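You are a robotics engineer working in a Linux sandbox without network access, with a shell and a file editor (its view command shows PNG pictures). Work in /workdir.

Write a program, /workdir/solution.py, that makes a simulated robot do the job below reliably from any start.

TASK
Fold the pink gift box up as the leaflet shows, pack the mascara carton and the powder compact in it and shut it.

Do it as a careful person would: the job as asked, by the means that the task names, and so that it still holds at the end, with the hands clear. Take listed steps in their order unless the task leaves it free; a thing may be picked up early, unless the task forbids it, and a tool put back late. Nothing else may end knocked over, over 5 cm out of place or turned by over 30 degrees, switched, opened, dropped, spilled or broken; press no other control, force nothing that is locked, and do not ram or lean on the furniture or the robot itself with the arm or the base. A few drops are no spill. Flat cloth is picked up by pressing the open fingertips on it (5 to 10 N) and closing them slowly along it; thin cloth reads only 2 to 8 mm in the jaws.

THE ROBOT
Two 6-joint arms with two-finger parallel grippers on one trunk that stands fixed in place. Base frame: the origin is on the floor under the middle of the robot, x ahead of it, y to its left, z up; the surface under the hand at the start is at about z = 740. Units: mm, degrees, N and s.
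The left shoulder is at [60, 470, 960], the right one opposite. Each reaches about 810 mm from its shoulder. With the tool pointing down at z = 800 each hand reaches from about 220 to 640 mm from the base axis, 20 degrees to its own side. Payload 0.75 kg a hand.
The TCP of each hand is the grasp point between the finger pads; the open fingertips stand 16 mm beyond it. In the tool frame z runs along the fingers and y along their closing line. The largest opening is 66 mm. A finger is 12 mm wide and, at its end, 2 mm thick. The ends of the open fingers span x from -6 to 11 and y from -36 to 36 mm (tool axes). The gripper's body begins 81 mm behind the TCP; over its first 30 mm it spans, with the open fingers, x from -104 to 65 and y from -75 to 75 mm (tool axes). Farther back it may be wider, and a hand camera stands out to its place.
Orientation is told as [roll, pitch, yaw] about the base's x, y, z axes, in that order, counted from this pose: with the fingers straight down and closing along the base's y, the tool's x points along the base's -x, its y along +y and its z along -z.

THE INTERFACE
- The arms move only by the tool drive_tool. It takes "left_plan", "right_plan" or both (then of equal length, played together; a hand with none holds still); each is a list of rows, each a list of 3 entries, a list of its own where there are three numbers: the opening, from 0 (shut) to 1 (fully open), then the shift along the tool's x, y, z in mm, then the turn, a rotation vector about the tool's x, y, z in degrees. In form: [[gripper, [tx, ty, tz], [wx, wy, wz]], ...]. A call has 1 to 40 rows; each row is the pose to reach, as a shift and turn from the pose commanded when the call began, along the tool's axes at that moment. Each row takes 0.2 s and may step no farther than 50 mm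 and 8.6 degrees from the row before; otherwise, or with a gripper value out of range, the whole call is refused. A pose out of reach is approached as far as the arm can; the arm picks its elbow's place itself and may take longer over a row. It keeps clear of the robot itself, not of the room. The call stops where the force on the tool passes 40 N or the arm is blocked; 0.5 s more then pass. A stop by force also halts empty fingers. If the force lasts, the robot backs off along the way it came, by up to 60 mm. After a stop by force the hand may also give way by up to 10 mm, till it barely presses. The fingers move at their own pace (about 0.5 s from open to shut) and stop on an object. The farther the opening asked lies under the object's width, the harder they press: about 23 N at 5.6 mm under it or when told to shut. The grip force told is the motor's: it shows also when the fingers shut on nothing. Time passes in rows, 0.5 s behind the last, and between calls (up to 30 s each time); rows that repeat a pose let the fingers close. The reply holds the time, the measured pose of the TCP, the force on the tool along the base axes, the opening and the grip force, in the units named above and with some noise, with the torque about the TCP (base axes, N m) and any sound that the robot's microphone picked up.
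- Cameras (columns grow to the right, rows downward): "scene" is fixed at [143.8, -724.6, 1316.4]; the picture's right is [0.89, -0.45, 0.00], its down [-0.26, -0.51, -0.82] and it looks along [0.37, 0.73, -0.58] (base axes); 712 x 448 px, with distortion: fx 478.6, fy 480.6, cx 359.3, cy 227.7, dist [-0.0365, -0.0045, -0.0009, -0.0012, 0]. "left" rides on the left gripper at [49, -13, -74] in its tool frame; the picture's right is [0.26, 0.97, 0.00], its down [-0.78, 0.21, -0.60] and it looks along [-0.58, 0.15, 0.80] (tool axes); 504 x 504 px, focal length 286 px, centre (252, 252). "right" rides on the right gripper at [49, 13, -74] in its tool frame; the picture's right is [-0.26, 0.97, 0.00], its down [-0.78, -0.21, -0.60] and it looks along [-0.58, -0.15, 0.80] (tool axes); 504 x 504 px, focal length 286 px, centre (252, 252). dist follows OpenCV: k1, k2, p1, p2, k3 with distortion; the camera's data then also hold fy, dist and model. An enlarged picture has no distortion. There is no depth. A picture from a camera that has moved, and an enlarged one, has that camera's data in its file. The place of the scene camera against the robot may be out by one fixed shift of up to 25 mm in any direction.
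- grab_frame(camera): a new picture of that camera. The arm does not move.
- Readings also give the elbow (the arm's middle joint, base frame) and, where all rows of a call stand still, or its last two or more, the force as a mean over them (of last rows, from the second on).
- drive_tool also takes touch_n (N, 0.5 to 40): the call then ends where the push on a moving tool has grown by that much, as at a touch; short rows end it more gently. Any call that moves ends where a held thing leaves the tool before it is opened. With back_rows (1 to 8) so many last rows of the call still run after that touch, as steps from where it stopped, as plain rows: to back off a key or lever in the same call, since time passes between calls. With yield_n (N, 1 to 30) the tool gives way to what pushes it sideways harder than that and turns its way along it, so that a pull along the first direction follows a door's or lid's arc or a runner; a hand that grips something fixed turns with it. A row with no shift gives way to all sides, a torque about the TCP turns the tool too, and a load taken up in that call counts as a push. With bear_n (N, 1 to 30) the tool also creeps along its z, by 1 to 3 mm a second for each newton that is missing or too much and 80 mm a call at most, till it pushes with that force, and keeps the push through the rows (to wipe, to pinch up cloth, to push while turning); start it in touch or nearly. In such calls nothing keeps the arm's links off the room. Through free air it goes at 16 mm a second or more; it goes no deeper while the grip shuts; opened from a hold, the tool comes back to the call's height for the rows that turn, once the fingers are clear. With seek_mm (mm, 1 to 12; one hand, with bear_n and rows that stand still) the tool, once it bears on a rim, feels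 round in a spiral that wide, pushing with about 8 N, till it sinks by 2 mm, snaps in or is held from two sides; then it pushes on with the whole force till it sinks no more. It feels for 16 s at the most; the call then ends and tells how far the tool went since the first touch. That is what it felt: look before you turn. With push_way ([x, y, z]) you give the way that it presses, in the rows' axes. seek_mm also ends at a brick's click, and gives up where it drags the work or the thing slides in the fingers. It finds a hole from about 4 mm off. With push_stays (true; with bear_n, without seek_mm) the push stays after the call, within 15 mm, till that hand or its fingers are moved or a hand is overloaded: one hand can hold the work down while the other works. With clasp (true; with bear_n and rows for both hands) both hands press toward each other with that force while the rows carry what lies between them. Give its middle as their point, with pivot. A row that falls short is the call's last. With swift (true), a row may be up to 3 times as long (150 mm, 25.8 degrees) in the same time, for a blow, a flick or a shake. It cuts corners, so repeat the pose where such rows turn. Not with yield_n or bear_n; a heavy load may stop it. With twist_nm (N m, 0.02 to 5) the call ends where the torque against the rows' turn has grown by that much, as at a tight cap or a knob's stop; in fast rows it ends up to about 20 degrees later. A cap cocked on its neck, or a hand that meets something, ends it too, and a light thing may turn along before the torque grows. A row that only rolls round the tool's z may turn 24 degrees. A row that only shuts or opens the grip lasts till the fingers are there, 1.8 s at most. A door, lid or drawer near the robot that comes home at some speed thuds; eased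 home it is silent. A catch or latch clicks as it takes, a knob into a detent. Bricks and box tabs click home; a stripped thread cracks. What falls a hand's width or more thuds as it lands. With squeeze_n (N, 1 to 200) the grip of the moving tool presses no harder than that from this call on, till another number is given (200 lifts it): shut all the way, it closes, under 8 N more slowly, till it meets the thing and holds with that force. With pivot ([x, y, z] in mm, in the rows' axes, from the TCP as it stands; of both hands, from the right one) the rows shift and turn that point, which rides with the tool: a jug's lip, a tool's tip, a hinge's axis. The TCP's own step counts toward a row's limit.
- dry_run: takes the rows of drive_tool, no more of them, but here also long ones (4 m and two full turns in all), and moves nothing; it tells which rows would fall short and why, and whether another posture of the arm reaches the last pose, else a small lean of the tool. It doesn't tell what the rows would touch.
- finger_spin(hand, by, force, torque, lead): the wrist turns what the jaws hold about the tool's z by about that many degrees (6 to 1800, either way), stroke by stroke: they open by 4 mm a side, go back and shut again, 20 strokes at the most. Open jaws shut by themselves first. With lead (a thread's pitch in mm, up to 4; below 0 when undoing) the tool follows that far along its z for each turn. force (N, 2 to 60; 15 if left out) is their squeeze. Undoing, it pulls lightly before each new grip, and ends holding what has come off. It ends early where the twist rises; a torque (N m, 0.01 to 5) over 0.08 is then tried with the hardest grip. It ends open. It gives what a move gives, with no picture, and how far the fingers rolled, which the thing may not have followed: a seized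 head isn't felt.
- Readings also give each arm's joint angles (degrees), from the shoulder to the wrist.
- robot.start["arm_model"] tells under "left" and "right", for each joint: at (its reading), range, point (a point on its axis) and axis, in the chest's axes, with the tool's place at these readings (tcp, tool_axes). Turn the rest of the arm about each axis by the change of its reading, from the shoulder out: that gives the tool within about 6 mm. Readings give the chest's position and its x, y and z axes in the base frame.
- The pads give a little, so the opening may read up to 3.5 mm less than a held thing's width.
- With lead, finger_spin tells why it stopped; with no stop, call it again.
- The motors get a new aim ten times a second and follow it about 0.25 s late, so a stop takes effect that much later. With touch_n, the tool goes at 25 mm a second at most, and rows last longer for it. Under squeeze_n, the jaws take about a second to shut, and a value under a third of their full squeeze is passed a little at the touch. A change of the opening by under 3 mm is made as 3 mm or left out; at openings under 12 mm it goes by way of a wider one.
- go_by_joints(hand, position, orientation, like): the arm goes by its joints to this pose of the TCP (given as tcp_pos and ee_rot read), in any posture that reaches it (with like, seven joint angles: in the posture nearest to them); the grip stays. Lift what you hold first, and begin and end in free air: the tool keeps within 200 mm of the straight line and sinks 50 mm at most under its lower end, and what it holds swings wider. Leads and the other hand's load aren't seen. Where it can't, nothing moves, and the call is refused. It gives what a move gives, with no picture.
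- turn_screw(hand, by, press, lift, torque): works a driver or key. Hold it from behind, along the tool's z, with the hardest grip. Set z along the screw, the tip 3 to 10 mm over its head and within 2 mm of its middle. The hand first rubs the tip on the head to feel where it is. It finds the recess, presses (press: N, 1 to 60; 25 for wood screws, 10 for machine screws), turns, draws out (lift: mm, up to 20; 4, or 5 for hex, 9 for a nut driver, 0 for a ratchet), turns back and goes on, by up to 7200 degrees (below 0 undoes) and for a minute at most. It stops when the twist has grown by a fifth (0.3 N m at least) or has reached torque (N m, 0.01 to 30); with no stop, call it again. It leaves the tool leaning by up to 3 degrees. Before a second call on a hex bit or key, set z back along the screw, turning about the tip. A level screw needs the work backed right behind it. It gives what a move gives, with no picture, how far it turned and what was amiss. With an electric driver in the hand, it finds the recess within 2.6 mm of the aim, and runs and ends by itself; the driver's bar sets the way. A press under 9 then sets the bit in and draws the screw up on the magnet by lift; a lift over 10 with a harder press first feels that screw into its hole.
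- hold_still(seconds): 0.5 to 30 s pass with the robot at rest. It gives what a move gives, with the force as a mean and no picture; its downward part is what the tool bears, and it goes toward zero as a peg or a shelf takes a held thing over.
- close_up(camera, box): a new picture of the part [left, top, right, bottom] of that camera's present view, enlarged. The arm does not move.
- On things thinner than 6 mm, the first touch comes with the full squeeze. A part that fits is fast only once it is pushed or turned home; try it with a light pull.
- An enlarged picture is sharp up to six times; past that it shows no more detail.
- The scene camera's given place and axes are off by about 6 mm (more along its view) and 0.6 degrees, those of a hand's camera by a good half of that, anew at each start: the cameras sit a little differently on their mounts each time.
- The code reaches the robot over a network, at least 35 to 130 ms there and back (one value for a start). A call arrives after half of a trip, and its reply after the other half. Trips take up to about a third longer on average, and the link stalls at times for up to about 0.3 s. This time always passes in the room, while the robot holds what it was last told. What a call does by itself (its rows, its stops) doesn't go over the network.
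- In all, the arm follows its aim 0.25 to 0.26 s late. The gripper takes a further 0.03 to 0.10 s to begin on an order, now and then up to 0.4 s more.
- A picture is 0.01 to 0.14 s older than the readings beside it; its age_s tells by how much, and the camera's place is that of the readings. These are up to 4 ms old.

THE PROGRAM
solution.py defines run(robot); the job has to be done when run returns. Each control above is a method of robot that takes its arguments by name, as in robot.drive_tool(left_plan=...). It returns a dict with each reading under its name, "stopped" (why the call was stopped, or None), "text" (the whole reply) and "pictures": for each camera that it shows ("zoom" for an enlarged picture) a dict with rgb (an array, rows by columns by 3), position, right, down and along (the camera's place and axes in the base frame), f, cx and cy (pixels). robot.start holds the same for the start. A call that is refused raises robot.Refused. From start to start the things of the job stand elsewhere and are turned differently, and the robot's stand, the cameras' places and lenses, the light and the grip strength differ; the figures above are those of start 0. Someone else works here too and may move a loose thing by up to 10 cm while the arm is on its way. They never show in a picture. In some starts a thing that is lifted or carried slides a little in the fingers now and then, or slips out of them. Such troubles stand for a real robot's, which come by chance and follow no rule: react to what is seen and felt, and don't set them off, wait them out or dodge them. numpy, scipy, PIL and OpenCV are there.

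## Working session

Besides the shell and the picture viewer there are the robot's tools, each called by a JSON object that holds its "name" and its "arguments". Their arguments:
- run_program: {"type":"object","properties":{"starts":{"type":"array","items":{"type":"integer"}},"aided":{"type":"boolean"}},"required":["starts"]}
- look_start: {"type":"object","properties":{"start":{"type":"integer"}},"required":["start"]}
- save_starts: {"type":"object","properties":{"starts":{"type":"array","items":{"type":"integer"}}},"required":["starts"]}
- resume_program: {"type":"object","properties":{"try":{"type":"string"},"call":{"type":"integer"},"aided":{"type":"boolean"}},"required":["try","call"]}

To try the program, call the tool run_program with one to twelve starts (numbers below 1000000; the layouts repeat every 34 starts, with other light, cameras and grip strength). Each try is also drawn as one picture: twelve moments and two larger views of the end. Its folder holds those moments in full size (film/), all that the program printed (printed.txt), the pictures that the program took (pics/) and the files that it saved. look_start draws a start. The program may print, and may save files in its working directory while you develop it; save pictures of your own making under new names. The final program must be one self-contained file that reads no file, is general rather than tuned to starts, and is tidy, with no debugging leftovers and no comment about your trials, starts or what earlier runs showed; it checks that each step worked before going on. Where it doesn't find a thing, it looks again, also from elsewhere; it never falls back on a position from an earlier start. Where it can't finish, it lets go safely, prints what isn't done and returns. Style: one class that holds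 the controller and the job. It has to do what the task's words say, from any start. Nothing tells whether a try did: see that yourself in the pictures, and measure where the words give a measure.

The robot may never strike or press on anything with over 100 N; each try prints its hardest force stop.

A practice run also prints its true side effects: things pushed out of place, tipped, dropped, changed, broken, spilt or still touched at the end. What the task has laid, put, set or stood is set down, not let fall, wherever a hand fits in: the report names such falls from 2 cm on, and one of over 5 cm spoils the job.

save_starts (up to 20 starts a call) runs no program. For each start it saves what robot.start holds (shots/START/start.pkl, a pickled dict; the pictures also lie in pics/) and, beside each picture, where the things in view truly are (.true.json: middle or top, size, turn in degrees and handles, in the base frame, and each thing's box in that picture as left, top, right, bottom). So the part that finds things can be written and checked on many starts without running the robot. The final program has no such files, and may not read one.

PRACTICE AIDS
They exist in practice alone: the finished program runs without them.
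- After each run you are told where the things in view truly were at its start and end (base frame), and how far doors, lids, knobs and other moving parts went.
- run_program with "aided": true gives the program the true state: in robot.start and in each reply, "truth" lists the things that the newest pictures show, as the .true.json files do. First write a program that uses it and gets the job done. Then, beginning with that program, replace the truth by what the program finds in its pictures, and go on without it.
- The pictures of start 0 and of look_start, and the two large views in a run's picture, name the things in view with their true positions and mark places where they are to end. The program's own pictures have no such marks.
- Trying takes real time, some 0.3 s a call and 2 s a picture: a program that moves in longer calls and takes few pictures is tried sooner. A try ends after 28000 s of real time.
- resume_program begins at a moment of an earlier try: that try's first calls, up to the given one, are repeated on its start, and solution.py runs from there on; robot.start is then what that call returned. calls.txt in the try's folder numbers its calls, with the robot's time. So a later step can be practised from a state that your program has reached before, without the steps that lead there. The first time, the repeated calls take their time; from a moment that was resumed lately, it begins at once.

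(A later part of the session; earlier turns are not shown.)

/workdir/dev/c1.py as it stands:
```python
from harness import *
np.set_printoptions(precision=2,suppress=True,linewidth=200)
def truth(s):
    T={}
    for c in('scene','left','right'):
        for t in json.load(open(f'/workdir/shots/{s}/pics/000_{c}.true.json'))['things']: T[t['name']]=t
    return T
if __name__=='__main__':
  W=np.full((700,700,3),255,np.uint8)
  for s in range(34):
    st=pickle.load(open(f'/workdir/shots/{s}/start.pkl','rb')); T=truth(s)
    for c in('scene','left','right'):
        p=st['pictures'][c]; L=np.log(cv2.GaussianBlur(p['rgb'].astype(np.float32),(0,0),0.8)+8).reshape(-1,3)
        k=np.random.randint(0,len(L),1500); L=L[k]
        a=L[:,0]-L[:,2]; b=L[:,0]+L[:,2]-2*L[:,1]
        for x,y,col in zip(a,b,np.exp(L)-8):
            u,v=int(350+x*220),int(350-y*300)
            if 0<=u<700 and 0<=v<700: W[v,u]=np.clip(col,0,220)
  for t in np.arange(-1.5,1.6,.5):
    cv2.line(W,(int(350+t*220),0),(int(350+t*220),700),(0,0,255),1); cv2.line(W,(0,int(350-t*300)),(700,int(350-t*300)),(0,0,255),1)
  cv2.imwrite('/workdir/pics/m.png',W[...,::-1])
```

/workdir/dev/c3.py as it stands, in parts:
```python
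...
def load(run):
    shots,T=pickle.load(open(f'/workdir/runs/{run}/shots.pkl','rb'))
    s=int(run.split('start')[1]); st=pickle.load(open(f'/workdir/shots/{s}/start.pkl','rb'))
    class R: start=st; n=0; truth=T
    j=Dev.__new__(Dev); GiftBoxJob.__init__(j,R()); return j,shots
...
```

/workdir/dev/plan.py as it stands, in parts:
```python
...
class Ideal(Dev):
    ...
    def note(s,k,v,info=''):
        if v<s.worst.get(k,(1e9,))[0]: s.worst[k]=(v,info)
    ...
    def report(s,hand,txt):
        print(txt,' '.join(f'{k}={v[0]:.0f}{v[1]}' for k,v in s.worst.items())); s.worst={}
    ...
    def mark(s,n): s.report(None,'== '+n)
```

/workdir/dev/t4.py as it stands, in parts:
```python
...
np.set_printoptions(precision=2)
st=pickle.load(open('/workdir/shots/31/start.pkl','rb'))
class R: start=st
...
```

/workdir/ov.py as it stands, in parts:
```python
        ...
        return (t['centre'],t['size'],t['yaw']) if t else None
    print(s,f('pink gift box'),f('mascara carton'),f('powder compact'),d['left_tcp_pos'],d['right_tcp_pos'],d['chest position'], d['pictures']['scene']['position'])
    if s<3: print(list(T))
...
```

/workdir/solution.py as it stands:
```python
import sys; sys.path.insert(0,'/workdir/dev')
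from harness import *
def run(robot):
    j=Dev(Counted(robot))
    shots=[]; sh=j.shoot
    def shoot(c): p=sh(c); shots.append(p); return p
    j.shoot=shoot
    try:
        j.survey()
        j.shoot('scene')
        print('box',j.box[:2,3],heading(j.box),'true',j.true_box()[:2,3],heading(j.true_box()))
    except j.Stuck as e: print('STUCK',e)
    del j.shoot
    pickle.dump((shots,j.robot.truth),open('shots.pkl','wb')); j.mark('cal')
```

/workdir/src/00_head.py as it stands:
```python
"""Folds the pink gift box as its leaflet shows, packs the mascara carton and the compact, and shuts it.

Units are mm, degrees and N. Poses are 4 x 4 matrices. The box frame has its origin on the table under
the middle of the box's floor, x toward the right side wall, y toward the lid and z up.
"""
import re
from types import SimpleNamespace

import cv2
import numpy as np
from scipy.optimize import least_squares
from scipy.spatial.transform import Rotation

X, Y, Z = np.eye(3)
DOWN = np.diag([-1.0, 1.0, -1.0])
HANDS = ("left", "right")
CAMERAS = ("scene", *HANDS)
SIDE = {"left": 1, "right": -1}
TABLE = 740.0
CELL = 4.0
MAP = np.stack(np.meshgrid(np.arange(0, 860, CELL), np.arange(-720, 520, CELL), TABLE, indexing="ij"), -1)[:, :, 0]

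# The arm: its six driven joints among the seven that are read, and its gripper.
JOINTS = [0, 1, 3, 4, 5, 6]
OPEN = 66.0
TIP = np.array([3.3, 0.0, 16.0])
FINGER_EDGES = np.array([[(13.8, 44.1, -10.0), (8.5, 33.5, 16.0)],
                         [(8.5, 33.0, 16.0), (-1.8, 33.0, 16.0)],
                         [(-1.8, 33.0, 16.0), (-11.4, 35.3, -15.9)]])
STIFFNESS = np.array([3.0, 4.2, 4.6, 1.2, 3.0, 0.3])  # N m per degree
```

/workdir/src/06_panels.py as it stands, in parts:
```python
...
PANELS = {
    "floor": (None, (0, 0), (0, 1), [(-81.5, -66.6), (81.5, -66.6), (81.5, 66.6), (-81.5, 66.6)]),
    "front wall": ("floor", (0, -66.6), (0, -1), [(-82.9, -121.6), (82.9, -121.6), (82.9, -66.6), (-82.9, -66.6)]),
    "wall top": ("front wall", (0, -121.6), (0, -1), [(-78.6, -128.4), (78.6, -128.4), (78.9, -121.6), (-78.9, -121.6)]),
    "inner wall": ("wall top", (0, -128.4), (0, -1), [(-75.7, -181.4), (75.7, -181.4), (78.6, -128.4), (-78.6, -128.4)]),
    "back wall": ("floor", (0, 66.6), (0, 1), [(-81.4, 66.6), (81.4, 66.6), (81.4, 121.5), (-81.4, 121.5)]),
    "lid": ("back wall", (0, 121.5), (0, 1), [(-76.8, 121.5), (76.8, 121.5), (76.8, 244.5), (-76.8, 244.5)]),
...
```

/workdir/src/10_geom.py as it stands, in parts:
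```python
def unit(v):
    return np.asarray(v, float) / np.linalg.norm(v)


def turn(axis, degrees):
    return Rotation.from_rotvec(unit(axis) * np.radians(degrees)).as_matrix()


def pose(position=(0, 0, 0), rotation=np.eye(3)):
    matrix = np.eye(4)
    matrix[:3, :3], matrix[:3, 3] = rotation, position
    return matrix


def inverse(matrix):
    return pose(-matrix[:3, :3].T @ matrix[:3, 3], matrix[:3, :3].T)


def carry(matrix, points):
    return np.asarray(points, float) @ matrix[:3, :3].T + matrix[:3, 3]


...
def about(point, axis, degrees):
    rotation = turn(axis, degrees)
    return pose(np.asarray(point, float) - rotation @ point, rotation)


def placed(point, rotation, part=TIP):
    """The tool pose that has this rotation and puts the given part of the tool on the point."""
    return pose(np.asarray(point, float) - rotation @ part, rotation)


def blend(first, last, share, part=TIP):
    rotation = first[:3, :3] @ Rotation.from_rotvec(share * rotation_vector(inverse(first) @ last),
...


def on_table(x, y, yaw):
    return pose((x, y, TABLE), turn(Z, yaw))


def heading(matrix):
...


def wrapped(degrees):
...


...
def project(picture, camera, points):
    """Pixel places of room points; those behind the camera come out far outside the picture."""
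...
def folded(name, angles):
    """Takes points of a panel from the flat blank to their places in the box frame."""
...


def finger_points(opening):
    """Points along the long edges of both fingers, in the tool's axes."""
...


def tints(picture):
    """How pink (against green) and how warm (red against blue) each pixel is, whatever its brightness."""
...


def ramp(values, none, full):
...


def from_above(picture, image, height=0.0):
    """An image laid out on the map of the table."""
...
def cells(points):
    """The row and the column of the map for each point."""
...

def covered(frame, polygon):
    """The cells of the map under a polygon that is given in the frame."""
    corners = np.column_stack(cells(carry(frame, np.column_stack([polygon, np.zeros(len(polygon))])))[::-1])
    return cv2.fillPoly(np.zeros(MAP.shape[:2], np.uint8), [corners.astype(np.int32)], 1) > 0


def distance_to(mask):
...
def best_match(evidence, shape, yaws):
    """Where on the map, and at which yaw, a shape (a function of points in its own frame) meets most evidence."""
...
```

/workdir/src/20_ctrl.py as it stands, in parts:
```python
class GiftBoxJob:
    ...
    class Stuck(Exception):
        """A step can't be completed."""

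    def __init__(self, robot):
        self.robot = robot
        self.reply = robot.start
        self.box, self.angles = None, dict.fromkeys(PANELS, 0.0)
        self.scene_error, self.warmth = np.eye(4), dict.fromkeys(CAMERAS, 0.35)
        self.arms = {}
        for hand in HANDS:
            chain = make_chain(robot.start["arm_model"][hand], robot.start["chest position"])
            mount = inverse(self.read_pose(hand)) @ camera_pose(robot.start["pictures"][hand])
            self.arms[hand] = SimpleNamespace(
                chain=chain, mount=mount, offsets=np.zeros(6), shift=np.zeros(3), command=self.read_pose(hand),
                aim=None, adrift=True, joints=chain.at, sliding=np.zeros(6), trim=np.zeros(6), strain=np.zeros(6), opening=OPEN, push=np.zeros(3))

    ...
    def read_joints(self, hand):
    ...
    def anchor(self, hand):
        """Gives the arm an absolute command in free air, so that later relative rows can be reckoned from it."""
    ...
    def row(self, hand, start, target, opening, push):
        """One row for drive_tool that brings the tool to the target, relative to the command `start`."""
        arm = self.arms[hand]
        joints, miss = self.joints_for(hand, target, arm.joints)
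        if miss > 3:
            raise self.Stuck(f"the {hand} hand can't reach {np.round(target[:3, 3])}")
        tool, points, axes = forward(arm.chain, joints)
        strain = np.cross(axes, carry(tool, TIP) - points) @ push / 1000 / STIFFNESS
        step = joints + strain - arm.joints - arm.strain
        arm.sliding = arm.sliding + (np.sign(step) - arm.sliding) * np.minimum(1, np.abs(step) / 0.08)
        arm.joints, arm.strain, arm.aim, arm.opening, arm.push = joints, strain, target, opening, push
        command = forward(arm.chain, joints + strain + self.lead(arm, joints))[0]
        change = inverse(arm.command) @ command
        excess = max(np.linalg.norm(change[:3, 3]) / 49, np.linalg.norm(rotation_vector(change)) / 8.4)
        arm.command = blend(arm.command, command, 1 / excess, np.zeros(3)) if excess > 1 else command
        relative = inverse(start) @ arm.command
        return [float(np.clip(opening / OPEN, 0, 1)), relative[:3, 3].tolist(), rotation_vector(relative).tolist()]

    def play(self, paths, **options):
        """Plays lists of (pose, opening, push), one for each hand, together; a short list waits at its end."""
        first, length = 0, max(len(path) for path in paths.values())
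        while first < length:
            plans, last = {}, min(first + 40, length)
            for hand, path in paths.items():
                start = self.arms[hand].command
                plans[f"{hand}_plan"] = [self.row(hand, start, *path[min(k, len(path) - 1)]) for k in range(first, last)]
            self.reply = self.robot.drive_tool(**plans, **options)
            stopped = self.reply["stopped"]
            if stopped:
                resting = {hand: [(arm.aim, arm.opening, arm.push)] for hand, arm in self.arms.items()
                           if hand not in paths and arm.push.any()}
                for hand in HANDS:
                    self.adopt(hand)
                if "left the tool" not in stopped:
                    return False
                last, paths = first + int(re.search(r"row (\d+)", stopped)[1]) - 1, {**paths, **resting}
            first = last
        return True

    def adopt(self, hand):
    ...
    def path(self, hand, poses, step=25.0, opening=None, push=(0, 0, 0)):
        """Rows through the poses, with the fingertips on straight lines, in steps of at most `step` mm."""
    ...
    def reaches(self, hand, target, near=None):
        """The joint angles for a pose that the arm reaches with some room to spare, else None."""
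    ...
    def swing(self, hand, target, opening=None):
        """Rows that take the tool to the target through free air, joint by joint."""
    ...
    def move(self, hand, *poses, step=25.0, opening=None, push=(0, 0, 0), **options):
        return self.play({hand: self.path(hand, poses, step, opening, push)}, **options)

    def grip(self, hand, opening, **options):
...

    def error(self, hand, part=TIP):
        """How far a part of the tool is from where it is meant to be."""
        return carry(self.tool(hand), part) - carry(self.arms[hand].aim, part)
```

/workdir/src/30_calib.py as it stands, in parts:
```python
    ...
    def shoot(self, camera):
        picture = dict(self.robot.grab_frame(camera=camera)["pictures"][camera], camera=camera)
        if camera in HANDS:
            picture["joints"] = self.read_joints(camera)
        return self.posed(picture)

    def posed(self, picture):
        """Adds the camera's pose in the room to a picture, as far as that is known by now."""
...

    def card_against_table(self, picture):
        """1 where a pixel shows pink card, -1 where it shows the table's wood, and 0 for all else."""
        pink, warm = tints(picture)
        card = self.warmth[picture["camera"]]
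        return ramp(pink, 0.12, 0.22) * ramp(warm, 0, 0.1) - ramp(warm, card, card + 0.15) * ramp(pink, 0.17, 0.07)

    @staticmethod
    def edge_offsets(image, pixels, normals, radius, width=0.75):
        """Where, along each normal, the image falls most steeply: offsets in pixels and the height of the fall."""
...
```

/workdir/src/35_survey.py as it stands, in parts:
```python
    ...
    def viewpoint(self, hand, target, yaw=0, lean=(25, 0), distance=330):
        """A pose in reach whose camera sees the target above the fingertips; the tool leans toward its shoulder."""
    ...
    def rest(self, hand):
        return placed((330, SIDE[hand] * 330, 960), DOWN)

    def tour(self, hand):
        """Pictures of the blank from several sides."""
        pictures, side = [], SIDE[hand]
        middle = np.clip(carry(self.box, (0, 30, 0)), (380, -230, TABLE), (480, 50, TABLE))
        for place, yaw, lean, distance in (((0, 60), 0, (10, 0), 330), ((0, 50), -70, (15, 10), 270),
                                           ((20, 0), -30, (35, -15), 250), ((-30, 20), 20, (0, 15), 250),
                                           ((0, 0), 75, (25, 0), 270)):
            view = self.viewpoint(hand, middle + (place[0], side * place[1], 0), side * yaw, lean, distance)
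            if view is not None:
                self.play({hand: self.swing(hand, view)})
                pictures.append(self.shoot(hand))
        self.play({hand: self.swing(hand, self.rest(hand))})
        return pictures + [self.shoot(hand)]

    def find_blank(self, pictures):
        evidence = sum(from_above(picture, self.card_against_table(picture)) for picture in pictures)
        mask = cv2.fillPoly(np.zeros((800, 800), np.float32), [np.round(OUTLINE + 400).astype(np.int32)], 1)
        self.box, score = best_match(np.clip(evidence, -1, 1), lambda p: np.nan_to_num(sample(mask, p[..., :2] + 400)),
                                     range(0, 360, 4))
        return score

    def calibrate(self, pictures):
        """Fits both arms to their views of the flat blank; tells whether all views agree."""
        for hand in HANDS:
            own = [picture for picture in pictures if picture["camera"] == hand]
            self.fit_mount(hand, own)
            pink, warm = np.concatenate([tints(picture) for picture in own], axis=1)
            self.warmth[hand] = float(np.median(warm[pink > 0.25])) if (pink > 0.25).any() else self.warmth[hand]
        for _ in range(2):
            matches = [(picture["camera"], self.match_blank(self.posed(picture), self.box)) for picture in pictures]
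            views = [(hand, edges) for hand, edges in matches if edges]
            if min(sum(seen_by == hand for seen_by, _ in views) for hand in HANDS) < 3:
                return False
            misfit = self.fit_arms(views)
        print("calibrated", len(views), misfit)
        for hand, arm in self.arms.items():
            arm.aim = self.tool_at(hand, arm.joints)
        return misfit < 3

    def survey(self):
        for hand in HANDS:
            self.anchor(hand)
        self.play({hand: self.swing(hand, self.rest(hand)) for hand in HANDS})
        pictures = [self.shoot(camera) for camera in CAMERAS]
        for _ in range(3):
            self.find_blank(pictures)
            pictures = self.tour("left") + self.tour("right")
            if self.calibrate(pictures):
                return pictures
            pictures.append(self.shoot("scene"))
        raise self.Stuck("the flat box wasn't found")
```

View /workdir/pics/m.png

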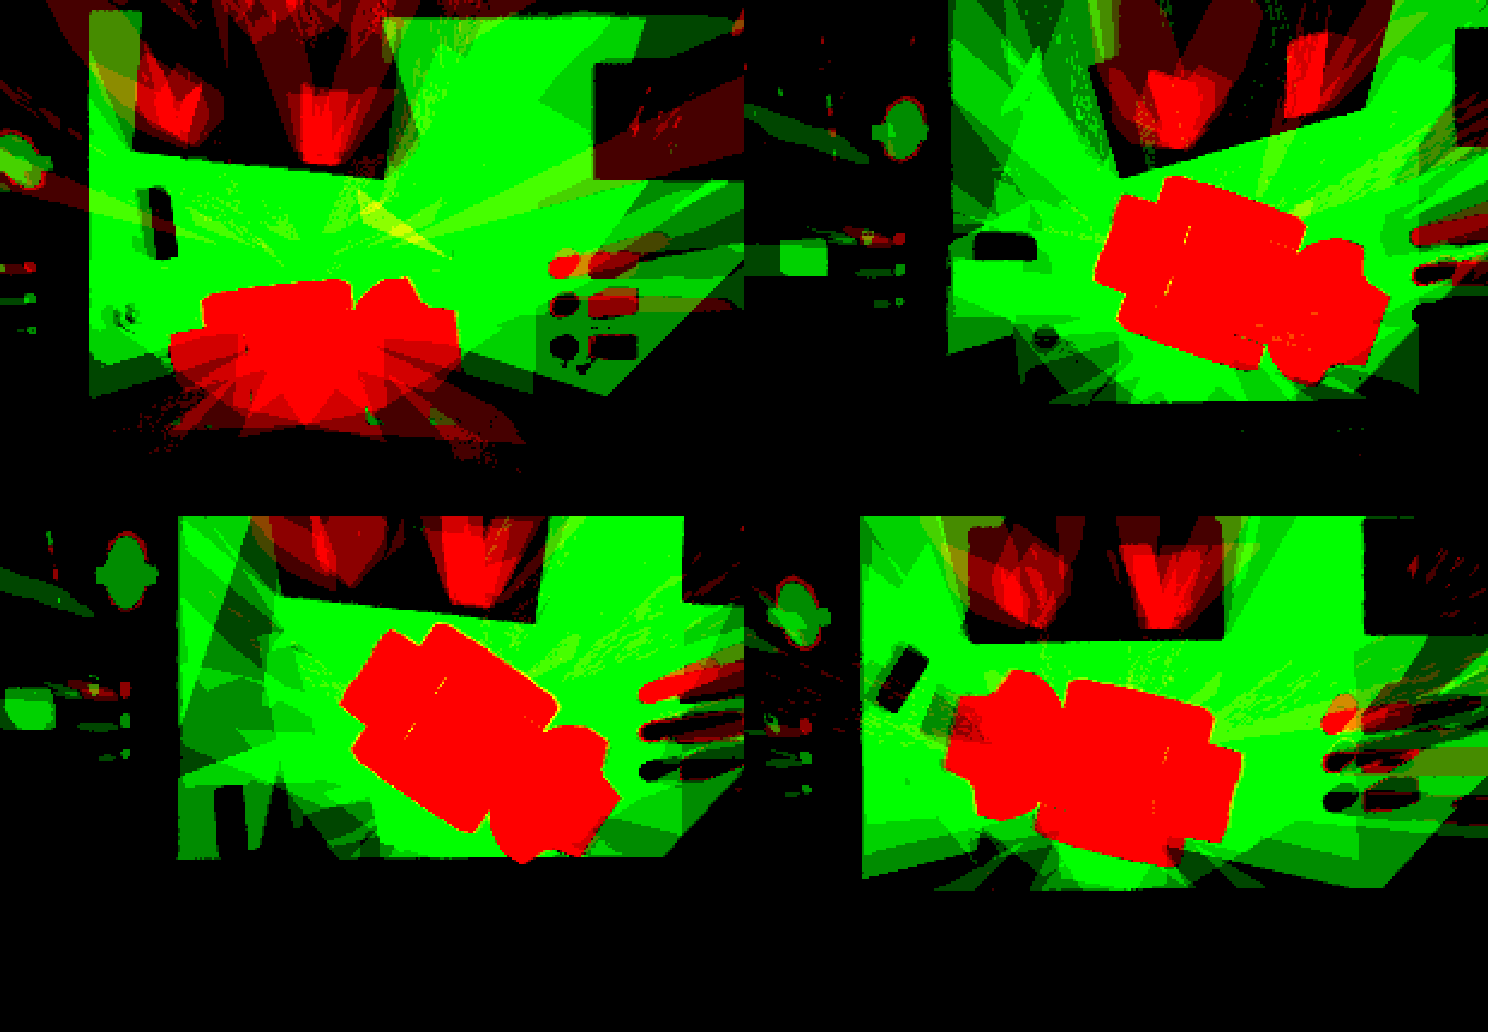

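```bash
cd /workdir; for r in 028 031 032 033; do echo "--- $r"; tail -n +4 runs/${r}_start31/solution.py; done; grep -v '^==' runs/031_start31/printed.txt | cut -c1-170| tail -22; cut -c1-170 runs/032_start31/printed.txt;  cut -c1-170 runs/033_start31/printed.txt
```

```text
--- 028
    j=Dev.resume(robot,'/workdir/runs/023_start31/mark_a.pkl')
    j.push_over('right','far side',(-136.4,50),143,5); j.go('right',j.put((60,60,90),(-90,0,0)),66); j.mark('far')
    j.drag('left',12,30)
    j.lift('right','near side',(136.4,50)); j.report('right','lifted')
    j.push_over('right','near side',(136.4,50),137,5); j.mark('near')
    for n in('far','near'): j.fold_ear('right',n+' back ear',(-90,-22,0),110)
    j.mark('back')
    j.go('right',j.put((0,120,90),(-90,-22,0)),0)
    j.drag('left',-8,35)
    j.leave('left'); j.go('left',j.put((0,-120,90),(90,-22,0)),0)
    j.hold('right',(0,25),(-90,-25,0),0,22); j.report('right','hold')
    for n in('far','near'): j.fold_ear('left',n+' front ear',(90,-25,0),115)
    j.mark('ears')
    j.lift('left','wall top',(0,-181.4),62); j.report('left','lifted'); j.zoom(j.box[:3,3])
    j.raise_front('left')
    j.mark('wall')
    j.roll_front('left')
    j.mark('rolled')
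--- 031
    j=Dev.resume(robot,'/workdir/runs/030_start31/mark_back.pkl')
    j.hold('right',(0,25),(-90,-25,0),0,22)
    for n in('far','near'): j.fold_ear('left',n+' front ear',(90,-25,0),148)
    j.mark('ears')
    j.raise_front('left')
    j.mark('wall')
    j.leave('right')
    j.press_ears('right')
    j.mark('pressed')
    j.roll_front('left',87)
    j.mark('rolled')
--- 032
    j=Dev.resume(robot,'/workdir/runs/031_start31/mark_pressed.pkl')
    j.roll_front('left'); h='left'
    z=carry(inverse(j.box)@j.tool(h),TIP)[2]
    at=lambda t,w: j.put((0,-68.1+w/2,z+2),(0,0,-t))
    j.play({h:[(at(0,20),0.0,0*Z)]*5}); j.report(h,'pinch'); print(j.reply['left_gripper_force'])
    for t in (8,-6,6,-6,4,0):
        w=j.reply['left_width']
        if w<11: break
        j.move(h,at(t,w),step=3); j.report(h,f'rock {t}')
    j.zoom(j.box[:3,3])
    j.grip(h,34); j.report(h,'open')
    j.mark('rolled')
--- 033
    j=Dev.resume(robot,'/workdir/runs/032_start31/mark_rolled.pkl')
    j.adopt('left'); j.adopt('right')
    j.go('right',j.put((0,200,90),(-90,-22,0)),66); j.report('right','away')
    j.take_front('left'); j.report('left','taken')
    j.move('left',pose((0,88-j.box[1,3],2))@j.arms['left'].aim,step=10); j.grip('left',34); j.report('left','slid')
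    j.mark('slid')
    for name,sg in(('far wing',-1),('near wing',1)):
        j.hold('left',(-sg*35,146),(90,-24,0),66,25)
        for k in range(3):
            j.lift('right',name,(sg*123.3,198)); j.truth('right'); j.report('right','lifted')
            if j.angles[name]>5: break
        j.push_over('right',name,(sg*123.3,198),162,5,(0,-25,0))
        j.go('right',j.put((0,300,90),(-90,-22,0)),66); j.leave('left')
    j.mark('wings')
    j.hold('left',(0,146),(90,-24,0),66,25)
    for k in range(3):
        j.lift('right','flap',(0,290)); j.truth('right'); j.report('right','lifted')
        if j.angles['flap']>5: break
    j.push_over('right','flap',(0,290),108,5,(0,0,25))
    j.go('right',j.put((0,300,90),(-90,-22,0)),66); j.leave('left')
    j.mark('flap')
    j.take_front('left'); j.report('left','taken'); j.zoom(carry(j.box,(0,100,0)),330)
    j.raise_lid('right'); j.zoom(carry(j.box,(0,50,50)),330)
    j.mark('raised')
273 left let go tip [   1.6 -166.   111.6] err [ 1.6 -1.5 -2.7] F [-3.4  2.9 -4. ] w 49.5
      fw=48.4 iw=5.8 lbe=85.6 lfe=85.2 ls=68.4 rbe=85.1 rfe=85.7 rs=69.6 wt=13.0 box [387.0, -39.0, 741.0] 180.0 tilt 0
279 right on ears tip [-2.3 35.3 54.6] err [-2.3  1.   2.2] F [-2.2 -0.1 11.7] w 65.1
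      fw=48.0 iw=5.8 lbe=85.4 lfe=85.1 ls=70.3 rbe=84.0 rfe=85.7 rs=70.4 wt=13.0 box [387.0, -40.0, 741.0] 180.0 tilt 0
282 right pressed tip [-1.2 37.8 38.9] err [-1.2  3.5  1.5] F [ 2.6  3.4 25.9] w 25.7
      fw=47.7 iw=5.8 lbe=81.0 lfe=85.4 ls=88.2 rbe=79.7 rfe=85.7 rs=88.3 wt=13.0 box [387.0, -40.0, 741.0] 180.0 tilt 0
286 left up again tip [  0.1 -57.1  93.3] err [ 0.1 -2.2  0.3] F [ 5.7 -8.1  1.9] w 13.7
      fw=89.9 iw=7.7 lbe=81.0 lfe=89.6 ls=88.2 rbe=79.7 rfe=89.6 rs=88.2 wt=17.7 box [388.0, -40.0, 742.0] 180.0 tilt 0
288 left over tip [ -1.3 -49.3  74.1] err [-1.3  1.9  5.4] F [ 5.3 -6.5  4.3] w 46.4
      fw=90.4 iw=17.4 lbe=80.2 lfe=90.0 ls=88.8 rbe=79.0 rfe=90.0 rs=88.6 wt=39.6 box [388.0, -40.0, 741.0] 180.0 tilt 0
291 left over tip [ -0.8 -45.4  50. ] err [-0.8  2.7  7.4] F [-2.9  1.9  5.7] w 49.9
      fw=90.1 iw=17.3 lbe=79.7 ls=89.0 rbe=78.5 rfe=89.7 rs=88.9 wt=71.0 box [388.0, -40.0, 741.0] 180.0 tilt 0
294 left down tip [ -1.2 -48.5  38. ] err [-1.2  1.6  6.7] F [ 6.4 -9.8  6.3] w 39.0
      fw=90.4 iw=22.0 lbe=79.3 ls=89.4 rbe=77.9 rfe=90.0 rs=89.4 wt=92.2 box [388.0, -40.0, 741.0] 180.0 tilt 0
297 left down tip [ -2.4 -54.3  32.1] err [-2.4  1.3  9.2] F [  7.8 -12.    9.3] w 26.1
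      fw=90.4 iw=45.8 lbe=78.8 ls=89.8 rbe=77.3 rfe=90.0 rs=89.9 wt=96.5 box [388.0, -40.0, 741.0] 180.0 tilt 0
300 left down tip [ -2.7 -59.   30. ] err [-2.7  2.8 11. ] F [-4.9  7.7 -0.1] w 17.9
      fw=89.3 iw=62.9 lbe=78.6 ls=90.0 rbe=77.2 rfe=89.6 rs=90.0 wt=96.8 box [388.0, -40.0, 742.0] 180.0 tilt 0
303 left pinched tip [ -2.9 -59.2  30. ] err [-2.9  2.6 11. ] F [-3.6  6.2  1.8] w 17.6
      fw=89.1 iw=63.8 lbe=78.6 ls=90.0 rbe=77.0 rfe=89.6 rs=90.0 wt=96.3 box [388.0, -40.0, 742.0] 180.0 tilt 0
306 left open tip [ -3.  -59.1  30. ] err [-3.   2.7 11. ] F [-3.   7.6  0. ] w 25.7
      fw=88.7 iw=57.5 lbe=78.1 ls=90.1 rbe=76.5 rfe=89.5 rs=90.0 wt=94.8 box [388.0, -40.0, 741.0] 180.0 tilt 0
287 left over tip [ -1.7 -42.3  40.2] err [-1.7  1.1  5.1] F [-1.4  1.   4.9] w 56.9
      fw=90.3 iw=17.3 lbe=79.5 lfe=89.8 ls=89.2 rbe=78.3 rfe=89.8 rs=89.1 wt=80.5 box [388.0, -40.0, 741.0] 180.0 tilt 0
STOP 289 stopped in row 11 (left hand): the held thing left the tool; the commanded pose is now the measured one
289 left down tip [ -3.  -55.8  22.2] err [0. 0. 0.] F [ 1.6 -3.1  0.1] w 23.0
      fw=90.4 iw=60.5 lbe=78.5 lfe=90.0 ls=90.0 rbe=76.9 rfe=90.0 rs=90.0 wt=96.9 box [388.0, -40.0, 741.0] 180.0 tilt 0
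== mark down call 291 t 420.1 real 92
292 left pinch tip [ -1.9 -54.6  38.8] err [-1.9  3.5 14.6] F [-5.2  7.2 -3.8] w 14.0
      bw=4.3 fw=89.1 iw=94.2 lbe=78.4 lfe=89.6 ls=89.3 lid=1.9 rbe=77.7 rfe=89.6 rs=89.4 wt=76.0 box [387.0, -43.0, 751.0] 180.0 tilt 6
32.0
294 left rock 8 tip [ -2.3 -60.   31.2] err [-2.3  1.1  7. ] F [-7.7 11.  -6.8] w 12.1
      bw=1.0 fw=89.6 iw=106.2 lbe=74.8 lfe=89.6 ls=89.4 lid=1.4 rbe=76.8 rfe=89.6 rs=89.4 wt=69.7 box [386.0, -43.0, 746.0] 180.0 tilt 3
296 left rock -6 tip [ -3.5 -58.   39.3] err [-3.5  4.  15.1] F [  8.4 -11.4   1.4] w 8.2
      bw=3.0 fw=89.7 iw=102.5 lbe=75.2 lfe=89.6 ls=88.9 lid=2.4 rbe=77.8 rfe=89.6 rs=88.9 wt=77.8 box [387.0, -46.0, 751.0] 180.0 tilt 5
299 left open tip [ -2.5 -61.   39.3] err [-3.5  4.  15.1] F [  7.5 -11.1   0. ] w 34.3
      fw=89.6 iw=101.2 lbe=75.1 lfe=89.6 ls=88.8 rbe=77.8 rfe=89.6 rs=88.8 wt=77.9 box [387.0, -45.0, 742.0] 180.0 tilt 0
== mark rolled call 300 t 426.5 real 103
304 right away tip [  0.2 200.2  89.6] err [ 0.2  0.2 -0.4] F [-6.3 -3.5 -2.2] w 65.5
      fw=89.6 iw=101.2 lbe=75.1 lfe=89.6 ls=88.8 rfe=89.6 rs=88.8 wt=77.9 box [387.0, -45.0, 741.0] 180.0 tilt 0
310 left taken tip [ -0.5 -63.9  26.5] err [-0.5 -0.7  0.5] F [ 0.7 -1.8  3.2] w 8.2
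      fw=89.7 iw=101.4 lbe=75.1 lfe=89.6 ls=88.8 rfe=89.6 rs=88.8 wt=79.0 box [387.0, -44.0, 741.0] -180.0 tilt 0
313 left slid tip [   0.3 -191.5   28.7] err [ 0.3 -0.1  0.7] F [-3.   5.  -3.5] w 34.3
      fw=89.6 iw=100.2 lbe=75.1 lfe=89.6 ls=88.7 rbe=77.7 rfe=89.6 rs=88.7 wt=78.9 box [387.0, 85.0, 742.0] -180.0 tilt 0
== mark slid call 314 t 442.0 real 40
   low [-1.2  0.9 -0.3]
328 right lifted tip [-100.4  198.9   29. ] err [0.  0.9 1.1] F [11.9  8.7  2.3] w 65.5
      iw=100.2 lbe=75.1 llw=13.4 ls=88.7 rbe=77.7 rfe=89.6 rs=88.7 wt=78.9 box [387.0, 84.0, 742.0] 180.0 tilt 0
334 right over tip [-14.2 199.5  23.3] err [-3.2 -0.9  4.3] F [-4.8 -2.4  4.7] w 65.9
      iw=100.2 lbe=75.1 llw=155.7 ls=88.7 rbe=77.7 rfe=89.6 rs=88.7 wt=78.9 box [387.0, 84.0, 742.0] 180.0 tilt 0
337 right done tip [-37.8 201.1  41.8] err [0.2 0.6 0.2] F [7.7 4.3 1.6] w 65.5
      iw=100.2 lbe=75.1 llw=103.2 ls=88.7 rbe=77.7 rfe=89.6 rs=88.7 wt=78.9 box [387.0, 84.0, 742.0] 180.0 tilt 0
   low [ 0.5 -0.7  0.1]
356 right lifted tip [100.2 198.4  27.4] err [-0.3  0.4 -0.4] F [-2.1 -1.1  3.3] w 65.5
      iw=100.2 lbe=75.1 lfe=89.6 llw=81.2 ls=88.7 rbe=77.7 rlw=13.7 rs=88.7 wt=78.9 box [387.0, 85.0, 742.0] 180.0 tilt 0
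362 right over tip [ 13.2 199.   19.5] err [ 2.2 -1.4  0.5] F [6.9 4.1 6.2] w 65.9
      iw=100.2 lbe=75.1 lfe=89.6 llw=81.2 ls=88.7 rbe=77.7 rlw=162.8 rs=88.7 wt=78.9 box [387.0, 85.0, 742.0] 180.0 tilt 0
365 right done tip [ 36.7 201.2  39.4] err [-1.3  0.8 -2.2] F [-5.6 -5.2 -3.4] w 65.5
      fw=89.6 iw=100.2 lbe=75.1 lfe=89.6 llw=81.2 ls=88.7 rbe=77.7 rlw=106.8 rs=88.7 box [387.0, 85.0, 742.0] 180.0 tilt 0
== mark wings call 370 t 526.2 real 141
   low [ 1.6 -1.5  1. ]
384 right lifted tip [ -0.5 266.8  27.2] err [-0.5 -0.3 -0.7] F [-5.9 -6.5 -3.5] w 65.5
      iw=100.2 lbe=75.1 lfe=89.6 llw=81.2 ls=88.7 lf=0.5 rbe=77.7 rlw=95.7 rs=88.7 wt=78.9 box [385.0, 88.0, 742.0] 180.0 tilt 0
   low [0.1 1.  0.2]
395 right lifted tip [ -0.2 266.9  27.7] err [-0.2 -0.3 -0.2] F [-5.5 -4.9 -2.1] w 65.5
      iw=100.2 lbe=75.1 lfe=89.6 llw=81.2 ls=88.7 lf=11.0 rbe=77.7 rlw=95.7 rs=88.7 wt=78.9 box [385.0, 88.0, 742.0] 180.0 tilt 0
401 right over tip [ -1.7 211.   52. ] err [-1.7  2.8 -1.6] F [6.  7.9 2.5] w 65.9
      iw=100.2 lbe=75.1 lfe=89.6 llw=81.2 ls=88.7 lf=104.1 rbe=77.7 rlw=95.7 rs=88.7 wt=78.9 box [385.0, 88.0, 742.0] 180.0 tilt 0
404 right done tip [  0.9 241.8  36. ] err [ 0.9  0.2 -0.4] F [6.1 4.5 1. ] w 65.5
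      iw=100.2 lbe=75.1 lfe=89.6 llw=81.2 ls=88.7 lf=59.7 rbe=77.7 rlw=95.7 rs=88.7 wt=78.9 box [385.0, 88.0, 742.0] 180.0 tilt 0
== mark flap call 409 t 581.6 real 205
413 left taken tip [ -0.6 -66.3  26.2] err [-0.6 -3.1  0.2] F [0.1 0.5 2.3] w 8.2
      iw=100.6 lbe=75.2 lfe=89.6 llw=81.2 ls=88.8 lf=59.6 rbe=77.7 rfe=89.6 rs=88.8 wt=79.8 box [384.0, 91.0, 742.0] 179.0 tilt 0
420 right lid tip [  2.  222.2 106.9] err [ 2.   0.  -1.8] F [ 1.3  1.7 -3.7] w 0.0
      fw=89.9 iw=100.6 lbe=75.2 lfe=89.6 llw=81.2 ls=88.8 lf=59.7 rfe=89.6 rlw=95.7 rs=88.8 wt=79.8 box [385.0, 92.0, 741.0] 180.0 tilt 0
422 right lid tip [  6.8 150.2 165.1] err [ 3.3  2.2 -5.2] F [6.9 5.  0.8] w 0.0
      fw=89.9 iw=100.6 lbe=75.2 lfe=89.6 ls=88.8 rbe=77.7 rfe=89.6 rlw=95.7 rs=88.8 wt=79.8 box [385.0, 92.0, 741.0] 180.0 tilt 0
424 right lid tip [  3.5  57.3 179.8] err [ 1.6  2.8 -8.6] F [ 6.1  6.5 -0.4] w 0.0
      fw=89.9 iw=100.6 lbe=75.2 lfe=89.6 ls=88.8 rbe=77.7 rfe=89.6 rlw=95.7 rs=88.8 wt=79.8 box [385.0, 92.0, 741.0] 180.0 tilt 0
427 right let go tip [  5.  227.1 142.7] err [-0.2  1.1 -1.9] F [-0.7 -0.5  2.7] w 0.0
      fw=89.9 iw=100.6 lbe=75.2 lfe=89.6 ls=88.8 lf=59.7 rbe=77.7 rfe=89.6 rlw=95.7 rs=88.8 wt=79.8 box [385.0, 92.0, 741.0] 180.0 tilt 0
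== mark raised call 429 t 610.3 real 245
```

```bash
cd /workdir; cat > dev/c5.py <<'E'
from c1 import *
rows={'mascara carton':[],'powder compact':[]}
for s in range(34):
    st=pickle.load(open(f'/workdir/shots/{s}/start.pkl','rb'))
    for t in json.load(open(f'/workdir/shots/{s}/pics/000_left.true.json'))['things']:
        if t['name'] in rows and 'box' in t:
            l,tp,r,b=t['box']; cx,cy=(l+r)//2,(tp+b)//2; p=st['pictures']['left']
            if min(cx,cy)<60 or max(cx,cy)>444: continue
            pk,w=tints(p); c=np.s_[cy-60:cy+60,cx-60:cx+60]
            g=lambda a:np.repeat(np.clip(a[c],0,1)[...,None]*255,3,2).astype(np.uint8)
            rows[t['name']].append(np.vstack([p['rgb'][c],g(ramp(pk,0.1,-0.5))]))
print({k:len(v) for k,v in rows.items()})
n=min(14,*[len(v) for v in rows.values()])
cv2.imwrite('/workdir/pics/m.png',np.vstack([np.hstack(v[:n]) for v in rows.values()])[...,::-1])
E
cd dev; python3 c5.py
```

```text
{'mascara carton': 30, 'powder compact': 16}
```

View /workdir/pics/m.png

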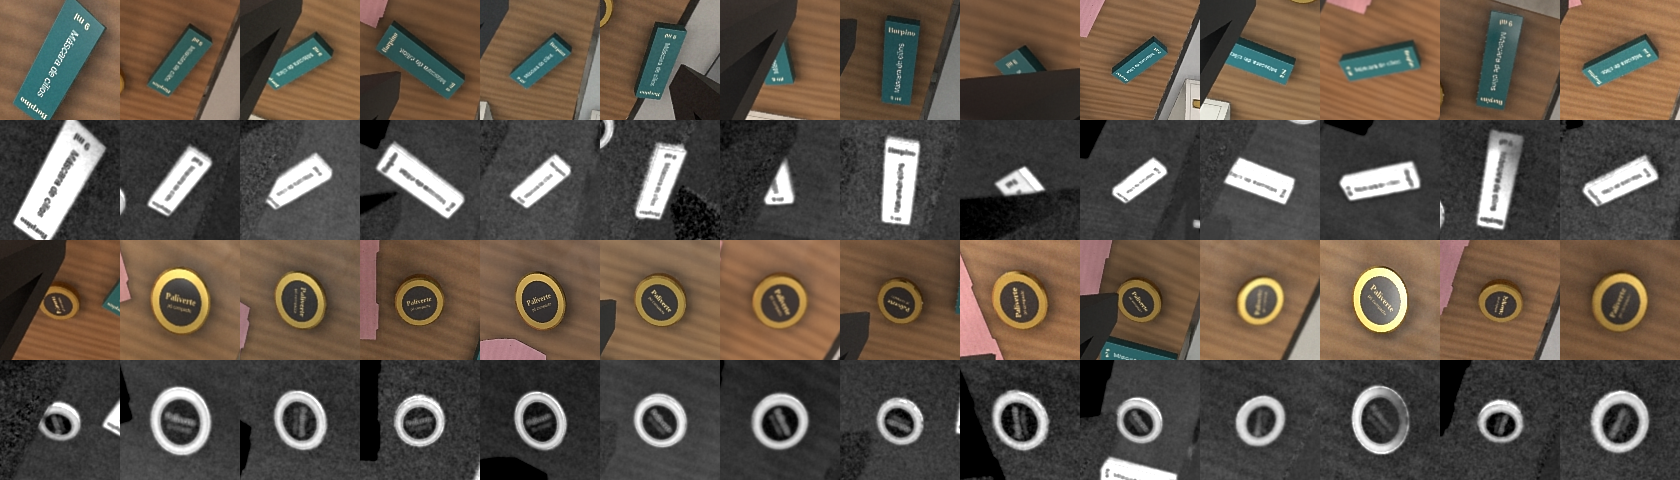

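```bash
cd /workdir; python3 - <<'E'
import pickle
st=pickle.load(open('shots/31/start.pkl','rb')); print(st['arm_model']['left']['range'], list(st))
s=open('/workdir/src/06_panels.py').read()
s+='''MIDDLE = np.array([0.0, 53.0, 0.0])

# The two things to pack: their outlines, their widths in the grip, and their places in the box.
THING_HEIGHT = 18.0
CIRCLE = [(28 * np.cos(angle), 28 * np.sin(angle)) for angle in np.radians(np.arange(0, 360, 15))]
THINGS = {
    "mascara carton": SimpleNamespace(outline=np.array([(-52.5, -18), (52.5, -18), (52.5, 18), (-52.5, 18)]),
                                      round=False, width=36.0, spot=(0, 31), heading=0),
    "powder compact": SimpleNamespace(outline=np.array(CIRCLE), round=True, width=56.0, spot=(0, -18), heading=90),
}

# Where the box has to lie, with its lid to the robot's right, so that both arms reach each stage of the work.
SIDES_AT, FRONT_AT, WINGS_AT, LID_AT = (400, -80), (388, -40), (388, 88), (385, -5)

'''
open('/workdir/src/06_panels.py','w').write(s)
s=open('/workdir/src/00_head.py').read()
s=s.replace('''TABLE = 740.0
''','''TABLE = 740.0
PLATFORM_EDGE = 170.0
''').replace('''STIFFNESS =''','''BODY = np.array([(-104, -24, -85), (-104, 24, -85), (-30, -75, -68), (-30, 75, -68), (30, -75, -68), (30, 75, -68),
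                 (65, -33, -62), (65, 33, -62)])
STIFFNESS =''')
open('/workdir/src/00_head.py','w').write(s)

s=open('/workdir/src/10_geom.py').read()
s+='''

def inside(polygon, points):
    """Whether each point lies in a polygon that is at most 800 mm across."""
    mask = cv2.fillPoly(np.zeros((800, 800), np.uint8), [np.round(np.add(polygon, 400)).astype(np.int32)], 1)
    index = np.clip(np.round(points[..., :2] + 400).astype(int), 0, 799)
    return mask[index[..., 1], index[..., 0]] > 0


def rectangle(left, right, front, back):
    return np.array([(left, front), (right, front), (right, back), (left, back)], float)


def prism(polygon, height):
    return np.array([(*corner, z) for z in (0, height) for corner in polygon])


def border(polygon, spacing=8.0):
    """Points all along a polygon's sides."""
    return np.array([(*point, 0) for a, b in zip(polygon, np.roll(polygon, -1, 0))
                     for point in np.linspace(a, b, int(np.linalg.norm(b - a) / spacing) + 1, endpoint=False)])


def box_solids(box, angles):
    return [carry(box @ folded(name, angles), prism(PANELS[name][3], BOARD)) for name in PANELS]


def silhouette(picture, solids):
    """The pixels that convex solids cover; what comes too near the camera is cut off."""
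    mask = np.zeros(picture["rgb"].shape[:2], np.uint8)
    for corners in solids:
        depth = (corners - picture["pose"][:3, 3]) @ picture["pose"][:3, 2] - 8
        if depth.min() < 0:
            cuts = [a + (b - a) * p / (p - q) for a, p in zip(corners, depth) if p > 0
                    for b, q in zip(corners, depth) if q <= 0]
            corners = np.array([*corners[depth > 0], *cuts])
        if len(corners):
            pixels = np.round(16 * project(picture, picture["pose"], corners)).astype(np.int32)
            cv2.fillConvexPoly(mask, cv2.convexHull(pixels), 1, shift=4)
    return mask


def overlap(picture, evidence, solids):
    mask = silhouette(picture, solids)
    return cv2.mean(evidence, mask)[0] * cv2.countNonZero(mask)


def climb(score, start, steps, scales=(4, 2, 1, 0.5)):
    """Raises a score by trying steps along each coordinate in turn, first long ones and then short ones."""
    x, best = np.array(start, float), score(np.array(start, float))
    for scale in scales:
        before = None
        while best != before:
            before = best
            for step in scale * np.vstack([np.diag(steps), -np.diag(steps)]):
                while (value := score(x + step)) > best:
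                    x, best = x + step, value
    return x


def slid(frame, change, middle=(0, 0, 0)):
    """A frame shifted in its own plane, and turned about a point of it."""
    return frame @ pose((*change[:2], 0)) @ about(middle, Z, change[2])
'''
s=s.replace('''def covered(frame, polygon):
    """The cells of the map under a polygon that is given in the frame."""
    corners = np.column_stack(cells(carry(frame, np.column_stack([polygon, np.zeros(len(polygon))])))[::-1])
    return cv2.fillPoly(np.zeros(MAP.shape[:2], np.uint8), [corners.astype(np.int32)], 1) > 0
''','''def covered(frame, polygon):
    """The cells of the map under a polygon that is given in the frame."""
    return inside(polygon, carry(inverse(frame), MAP))
''')
open('/workdir/src/10_geom.py','w').write(s)

s=open('/workdir/src/20_ctrl.py').read()
s=s.replace('''        """A step can't be completed."""
''','''        """The job can't be finished."""

    class Halted(Exception):
        """A move didn't go as planned; the step that it belongs to can be tried again."""
''')
s=s.replace('''        self.arms = {}
''','''        self.table = self.obstacles = self.clearance = None
        self.things, self.carrying, self.clicks = {}, False, 0
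        self.arms = {}
''')
s=s.replace('''            stopped = self.reply["stopped"]
''','''            self.clicks += str(self.reply.get("heard")).count("click")
            stopped = self.reply["stopped"]
''')
s=s.replace('''                if "left the tool" not in stopped:
                    return False
''','''                if self.carrying or "left the tool" not in stopped:
                    raise self.Halted(stopped)
''').replace('''            first = last
        return True
''','''            first = last
''').replace('raise self.Stuck(f"the {hand} hand can','raise self.Halted(f"the {hand} hand can').replace("return self.play(","self.play(")
s=s.replace('''    def error(self''','''    def wait(self, seconds):
        self.reply = self.robot.hold_still(seconds=seconds)
        self.clicks += str(self.reply.get("heard")).count("click")

    def width(self, hand):
        return self.reply[f"{hand}_width"]

    def error(self''')
open('/workdir/src/20_ctrl.py','w').write(s)

s=open('/workdir/src/30_calib.py').read()
s=s.replace('''            picture["joints"] = self.read_joints(camera)
''','''            picture["joints"], picture["opening"] = self.read_joints(camera), self.width(camera)
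''')
a=s.index('    def card_against_table'); b=s.index('    @staticmethod\n    def edge_offsets')
s=s[:a]+'''    def unhidden(self, picture):
        """1 for each pixel that the camera's own fingers don't hide."""
        if picture["camera"] not in HANDS:
            return np.ones(picture["rgb"].shape[:2], np.float32)
        tool = picture["pose"] @ inverse(self.arms[picture["camera"]].mount)
        fingers = silhouette(picture, np.split(carry(tool, finger_points(picture["opening"])), 2))
        return 1 - cv2.dilate(fingers, np.ones((13, 13))).astype(np.float32)

    def card_against_table(self, picture):
        """1 where a pixel shows pink card, -1 where it shows the table's wood, and 0 for all else."""
        pink, warm = tints(picture)
        card = self.warmth[picture["camera"]]
        wood = ramp(warm, card, card + 0.15) * ramp(pink, 0.17, 0.07)
        return (ramp(pink, 0.12, 0.22) * ramp(warm, card - 0.25, card - 0.15) - wood) * self.unhidden(picture)

    def thing_against_ground(self, picture, name):
        """1 where a pixel shows the carton's teal or the compact's gold, -1 where it shows wood or card."""
        pink, warm = tints(picture)
        card, green = self.warmth[picture["camera"]], ramp(pink, -0.15, -0.3)
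        hue = ramp(warm, card - 0.05, card + 0.1) if THINGS[name].round else ramp(warm, card - 0.2, card - 0.35)
        return green * hue * self.unhidden(picture) - (1 - green) * np.abs(self.card_against_table(picture))

'''+s[b:]
open('/workdir/src/30_calib.py','w').write(s)

s=open('/workdir/src/35_survey.py').read()
s=s.replace("placed((330, SIDE[hand] * 330, 960), DOWN)","placed((300, SIDE[hand] * 280, 1000), DOWN)")
a=s.index('    def find_blank'); b=s.index('    def calibrate')
s=s[:a]+'''    def find_blank(self, pictures):
        evidence = sum(from_above(picture, self.card_against_table(picture)) for picture in pictures)
        self.box, _ = best_match(np.clip(evidence, -1, 1), lambda points: inside(OUTLINE, points), range(0, 360, 4))

'''+s[b:]
a=s.index('    def survey')
s=s[:a]+'''    def survey(self):
        """Finds the flat blank and fits the arms to it; returns the pictures taken of it."""
        for hand in HANDS:
            self.withdraw(hand)
        pictures = [self.shoot(camera) for camera in CAMERAS]
        for _ in range(3):
            self.find_blank(pictures)
            pictures = self.tour("left") + self.tour("right")
            if self.calibrate(pictures):
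                return [self.posed(picture) for picture in pictures]
            pictures.append(self.shoot("scene"))
        raise self.Stuck("the flat box wasn't found")

    def map_table(self, pictures):
        """Maps the table's top, and what stands on it or beside it apart from the box and the two things."""
        seen = sum(from_above(picture, self.unhidden(picture)) for picture in pictures)
        wood = sum(from_above(picture, self.card_against_table(picture) < -0.5) for picture in pictures)
        blank = distance_to(covered(self.box, OUTLINE)) < 7
        free = cv2.morphologyEx(((wood > 0.5 + 0.15 * seen) | blank).astype(np.uint8), cv2.MORPH_OPEN, np.ones((3, 3)))
        labels = cv2.connectedComponents(free, connectivity=4)[1]
        free = labels == labels[cells(self.box[:3, 3])]
        near, left = np.percentile(MAP[free & ~blank], (0.3, 99.7), axis=0)[(0, 1), (0, 1)]
        self.table = (MAP[..., 0] > near) & (MAP[..., 1] < left)
        for name in THINGS:
            self.find_thing(name, pictures)
            free |= (distance_to(covered(self.things[name], THINGS[name].outline)) < 22) & self.table
        taken = (~free & (seen > 0.9) & (MAP[..., 0] > near + 12)).astype(np.uint8)
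        self.obstacles = cv2.morphologyEx(taken, cv2.MORPH_OPEN, np.ones((4, 4))) > 0
        self.clearance = distance_to(self.obstacles) - distance_to(~self.obstacles)

    # ---------------------------------------------------------------- following the box and the things

    def see(self, pictures, panels=()):
        """Fits the box's place, and the angles of the named panels, to the pictures."""
        views = [(picture, self.card_against_table(picture)) for picture in pictures]

        def score(x):
            solids = box_solids(slid(self.box, x, MIDDLE), {**self.angles, **dict(zip(panels, x[3:]))})
            return sum(overlap(picture, evidence, solids) for picture, evidence in views)
        x = np.r_[0, 0, 0, [self.angles[name] for name in panels]]
        x = climb(score, x, np.r_[1, 1, 0.4, [2] * len(panels)])
        self.box = slid(self.box, x, MIDDLE)
        self.angles.update(zip(panels, x[3:]))

    def look(self, hand, *panels):
        """Takes the hand up to where it sees the box well, and looks at it."""
        along = np.mean([np.mean(PANELS[name][3], axis=0)[1] for name in panels or ("floor",)])
        target = carry(self.box, (0, 0.6 * along - SIDE[hand] * 30, 0))
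        view = self.viewpoint(hand, target)
        self.go(hand, self.rest(hand) if view is None else view, OPEN)
        self.see([self.shoot(hand)], panels)

    def spot_thing(self, name, picture):
        """The thing's frame as one picture shows it, and how well it matches."""
        thing, evidence = THINGS[name], self.thing_against_ground(picture, name)
        above = from_above(picture, evidence, THING_HEIGHT) * (distance_to(self.table & (MAP[..., 1] > -250)) < 20)
        if thing.round:
            frame, score = best_match(above, lambda points: np.abs(np.linalg.norm(points, axis=-1) - 24) < 4.5, [0])
        else:
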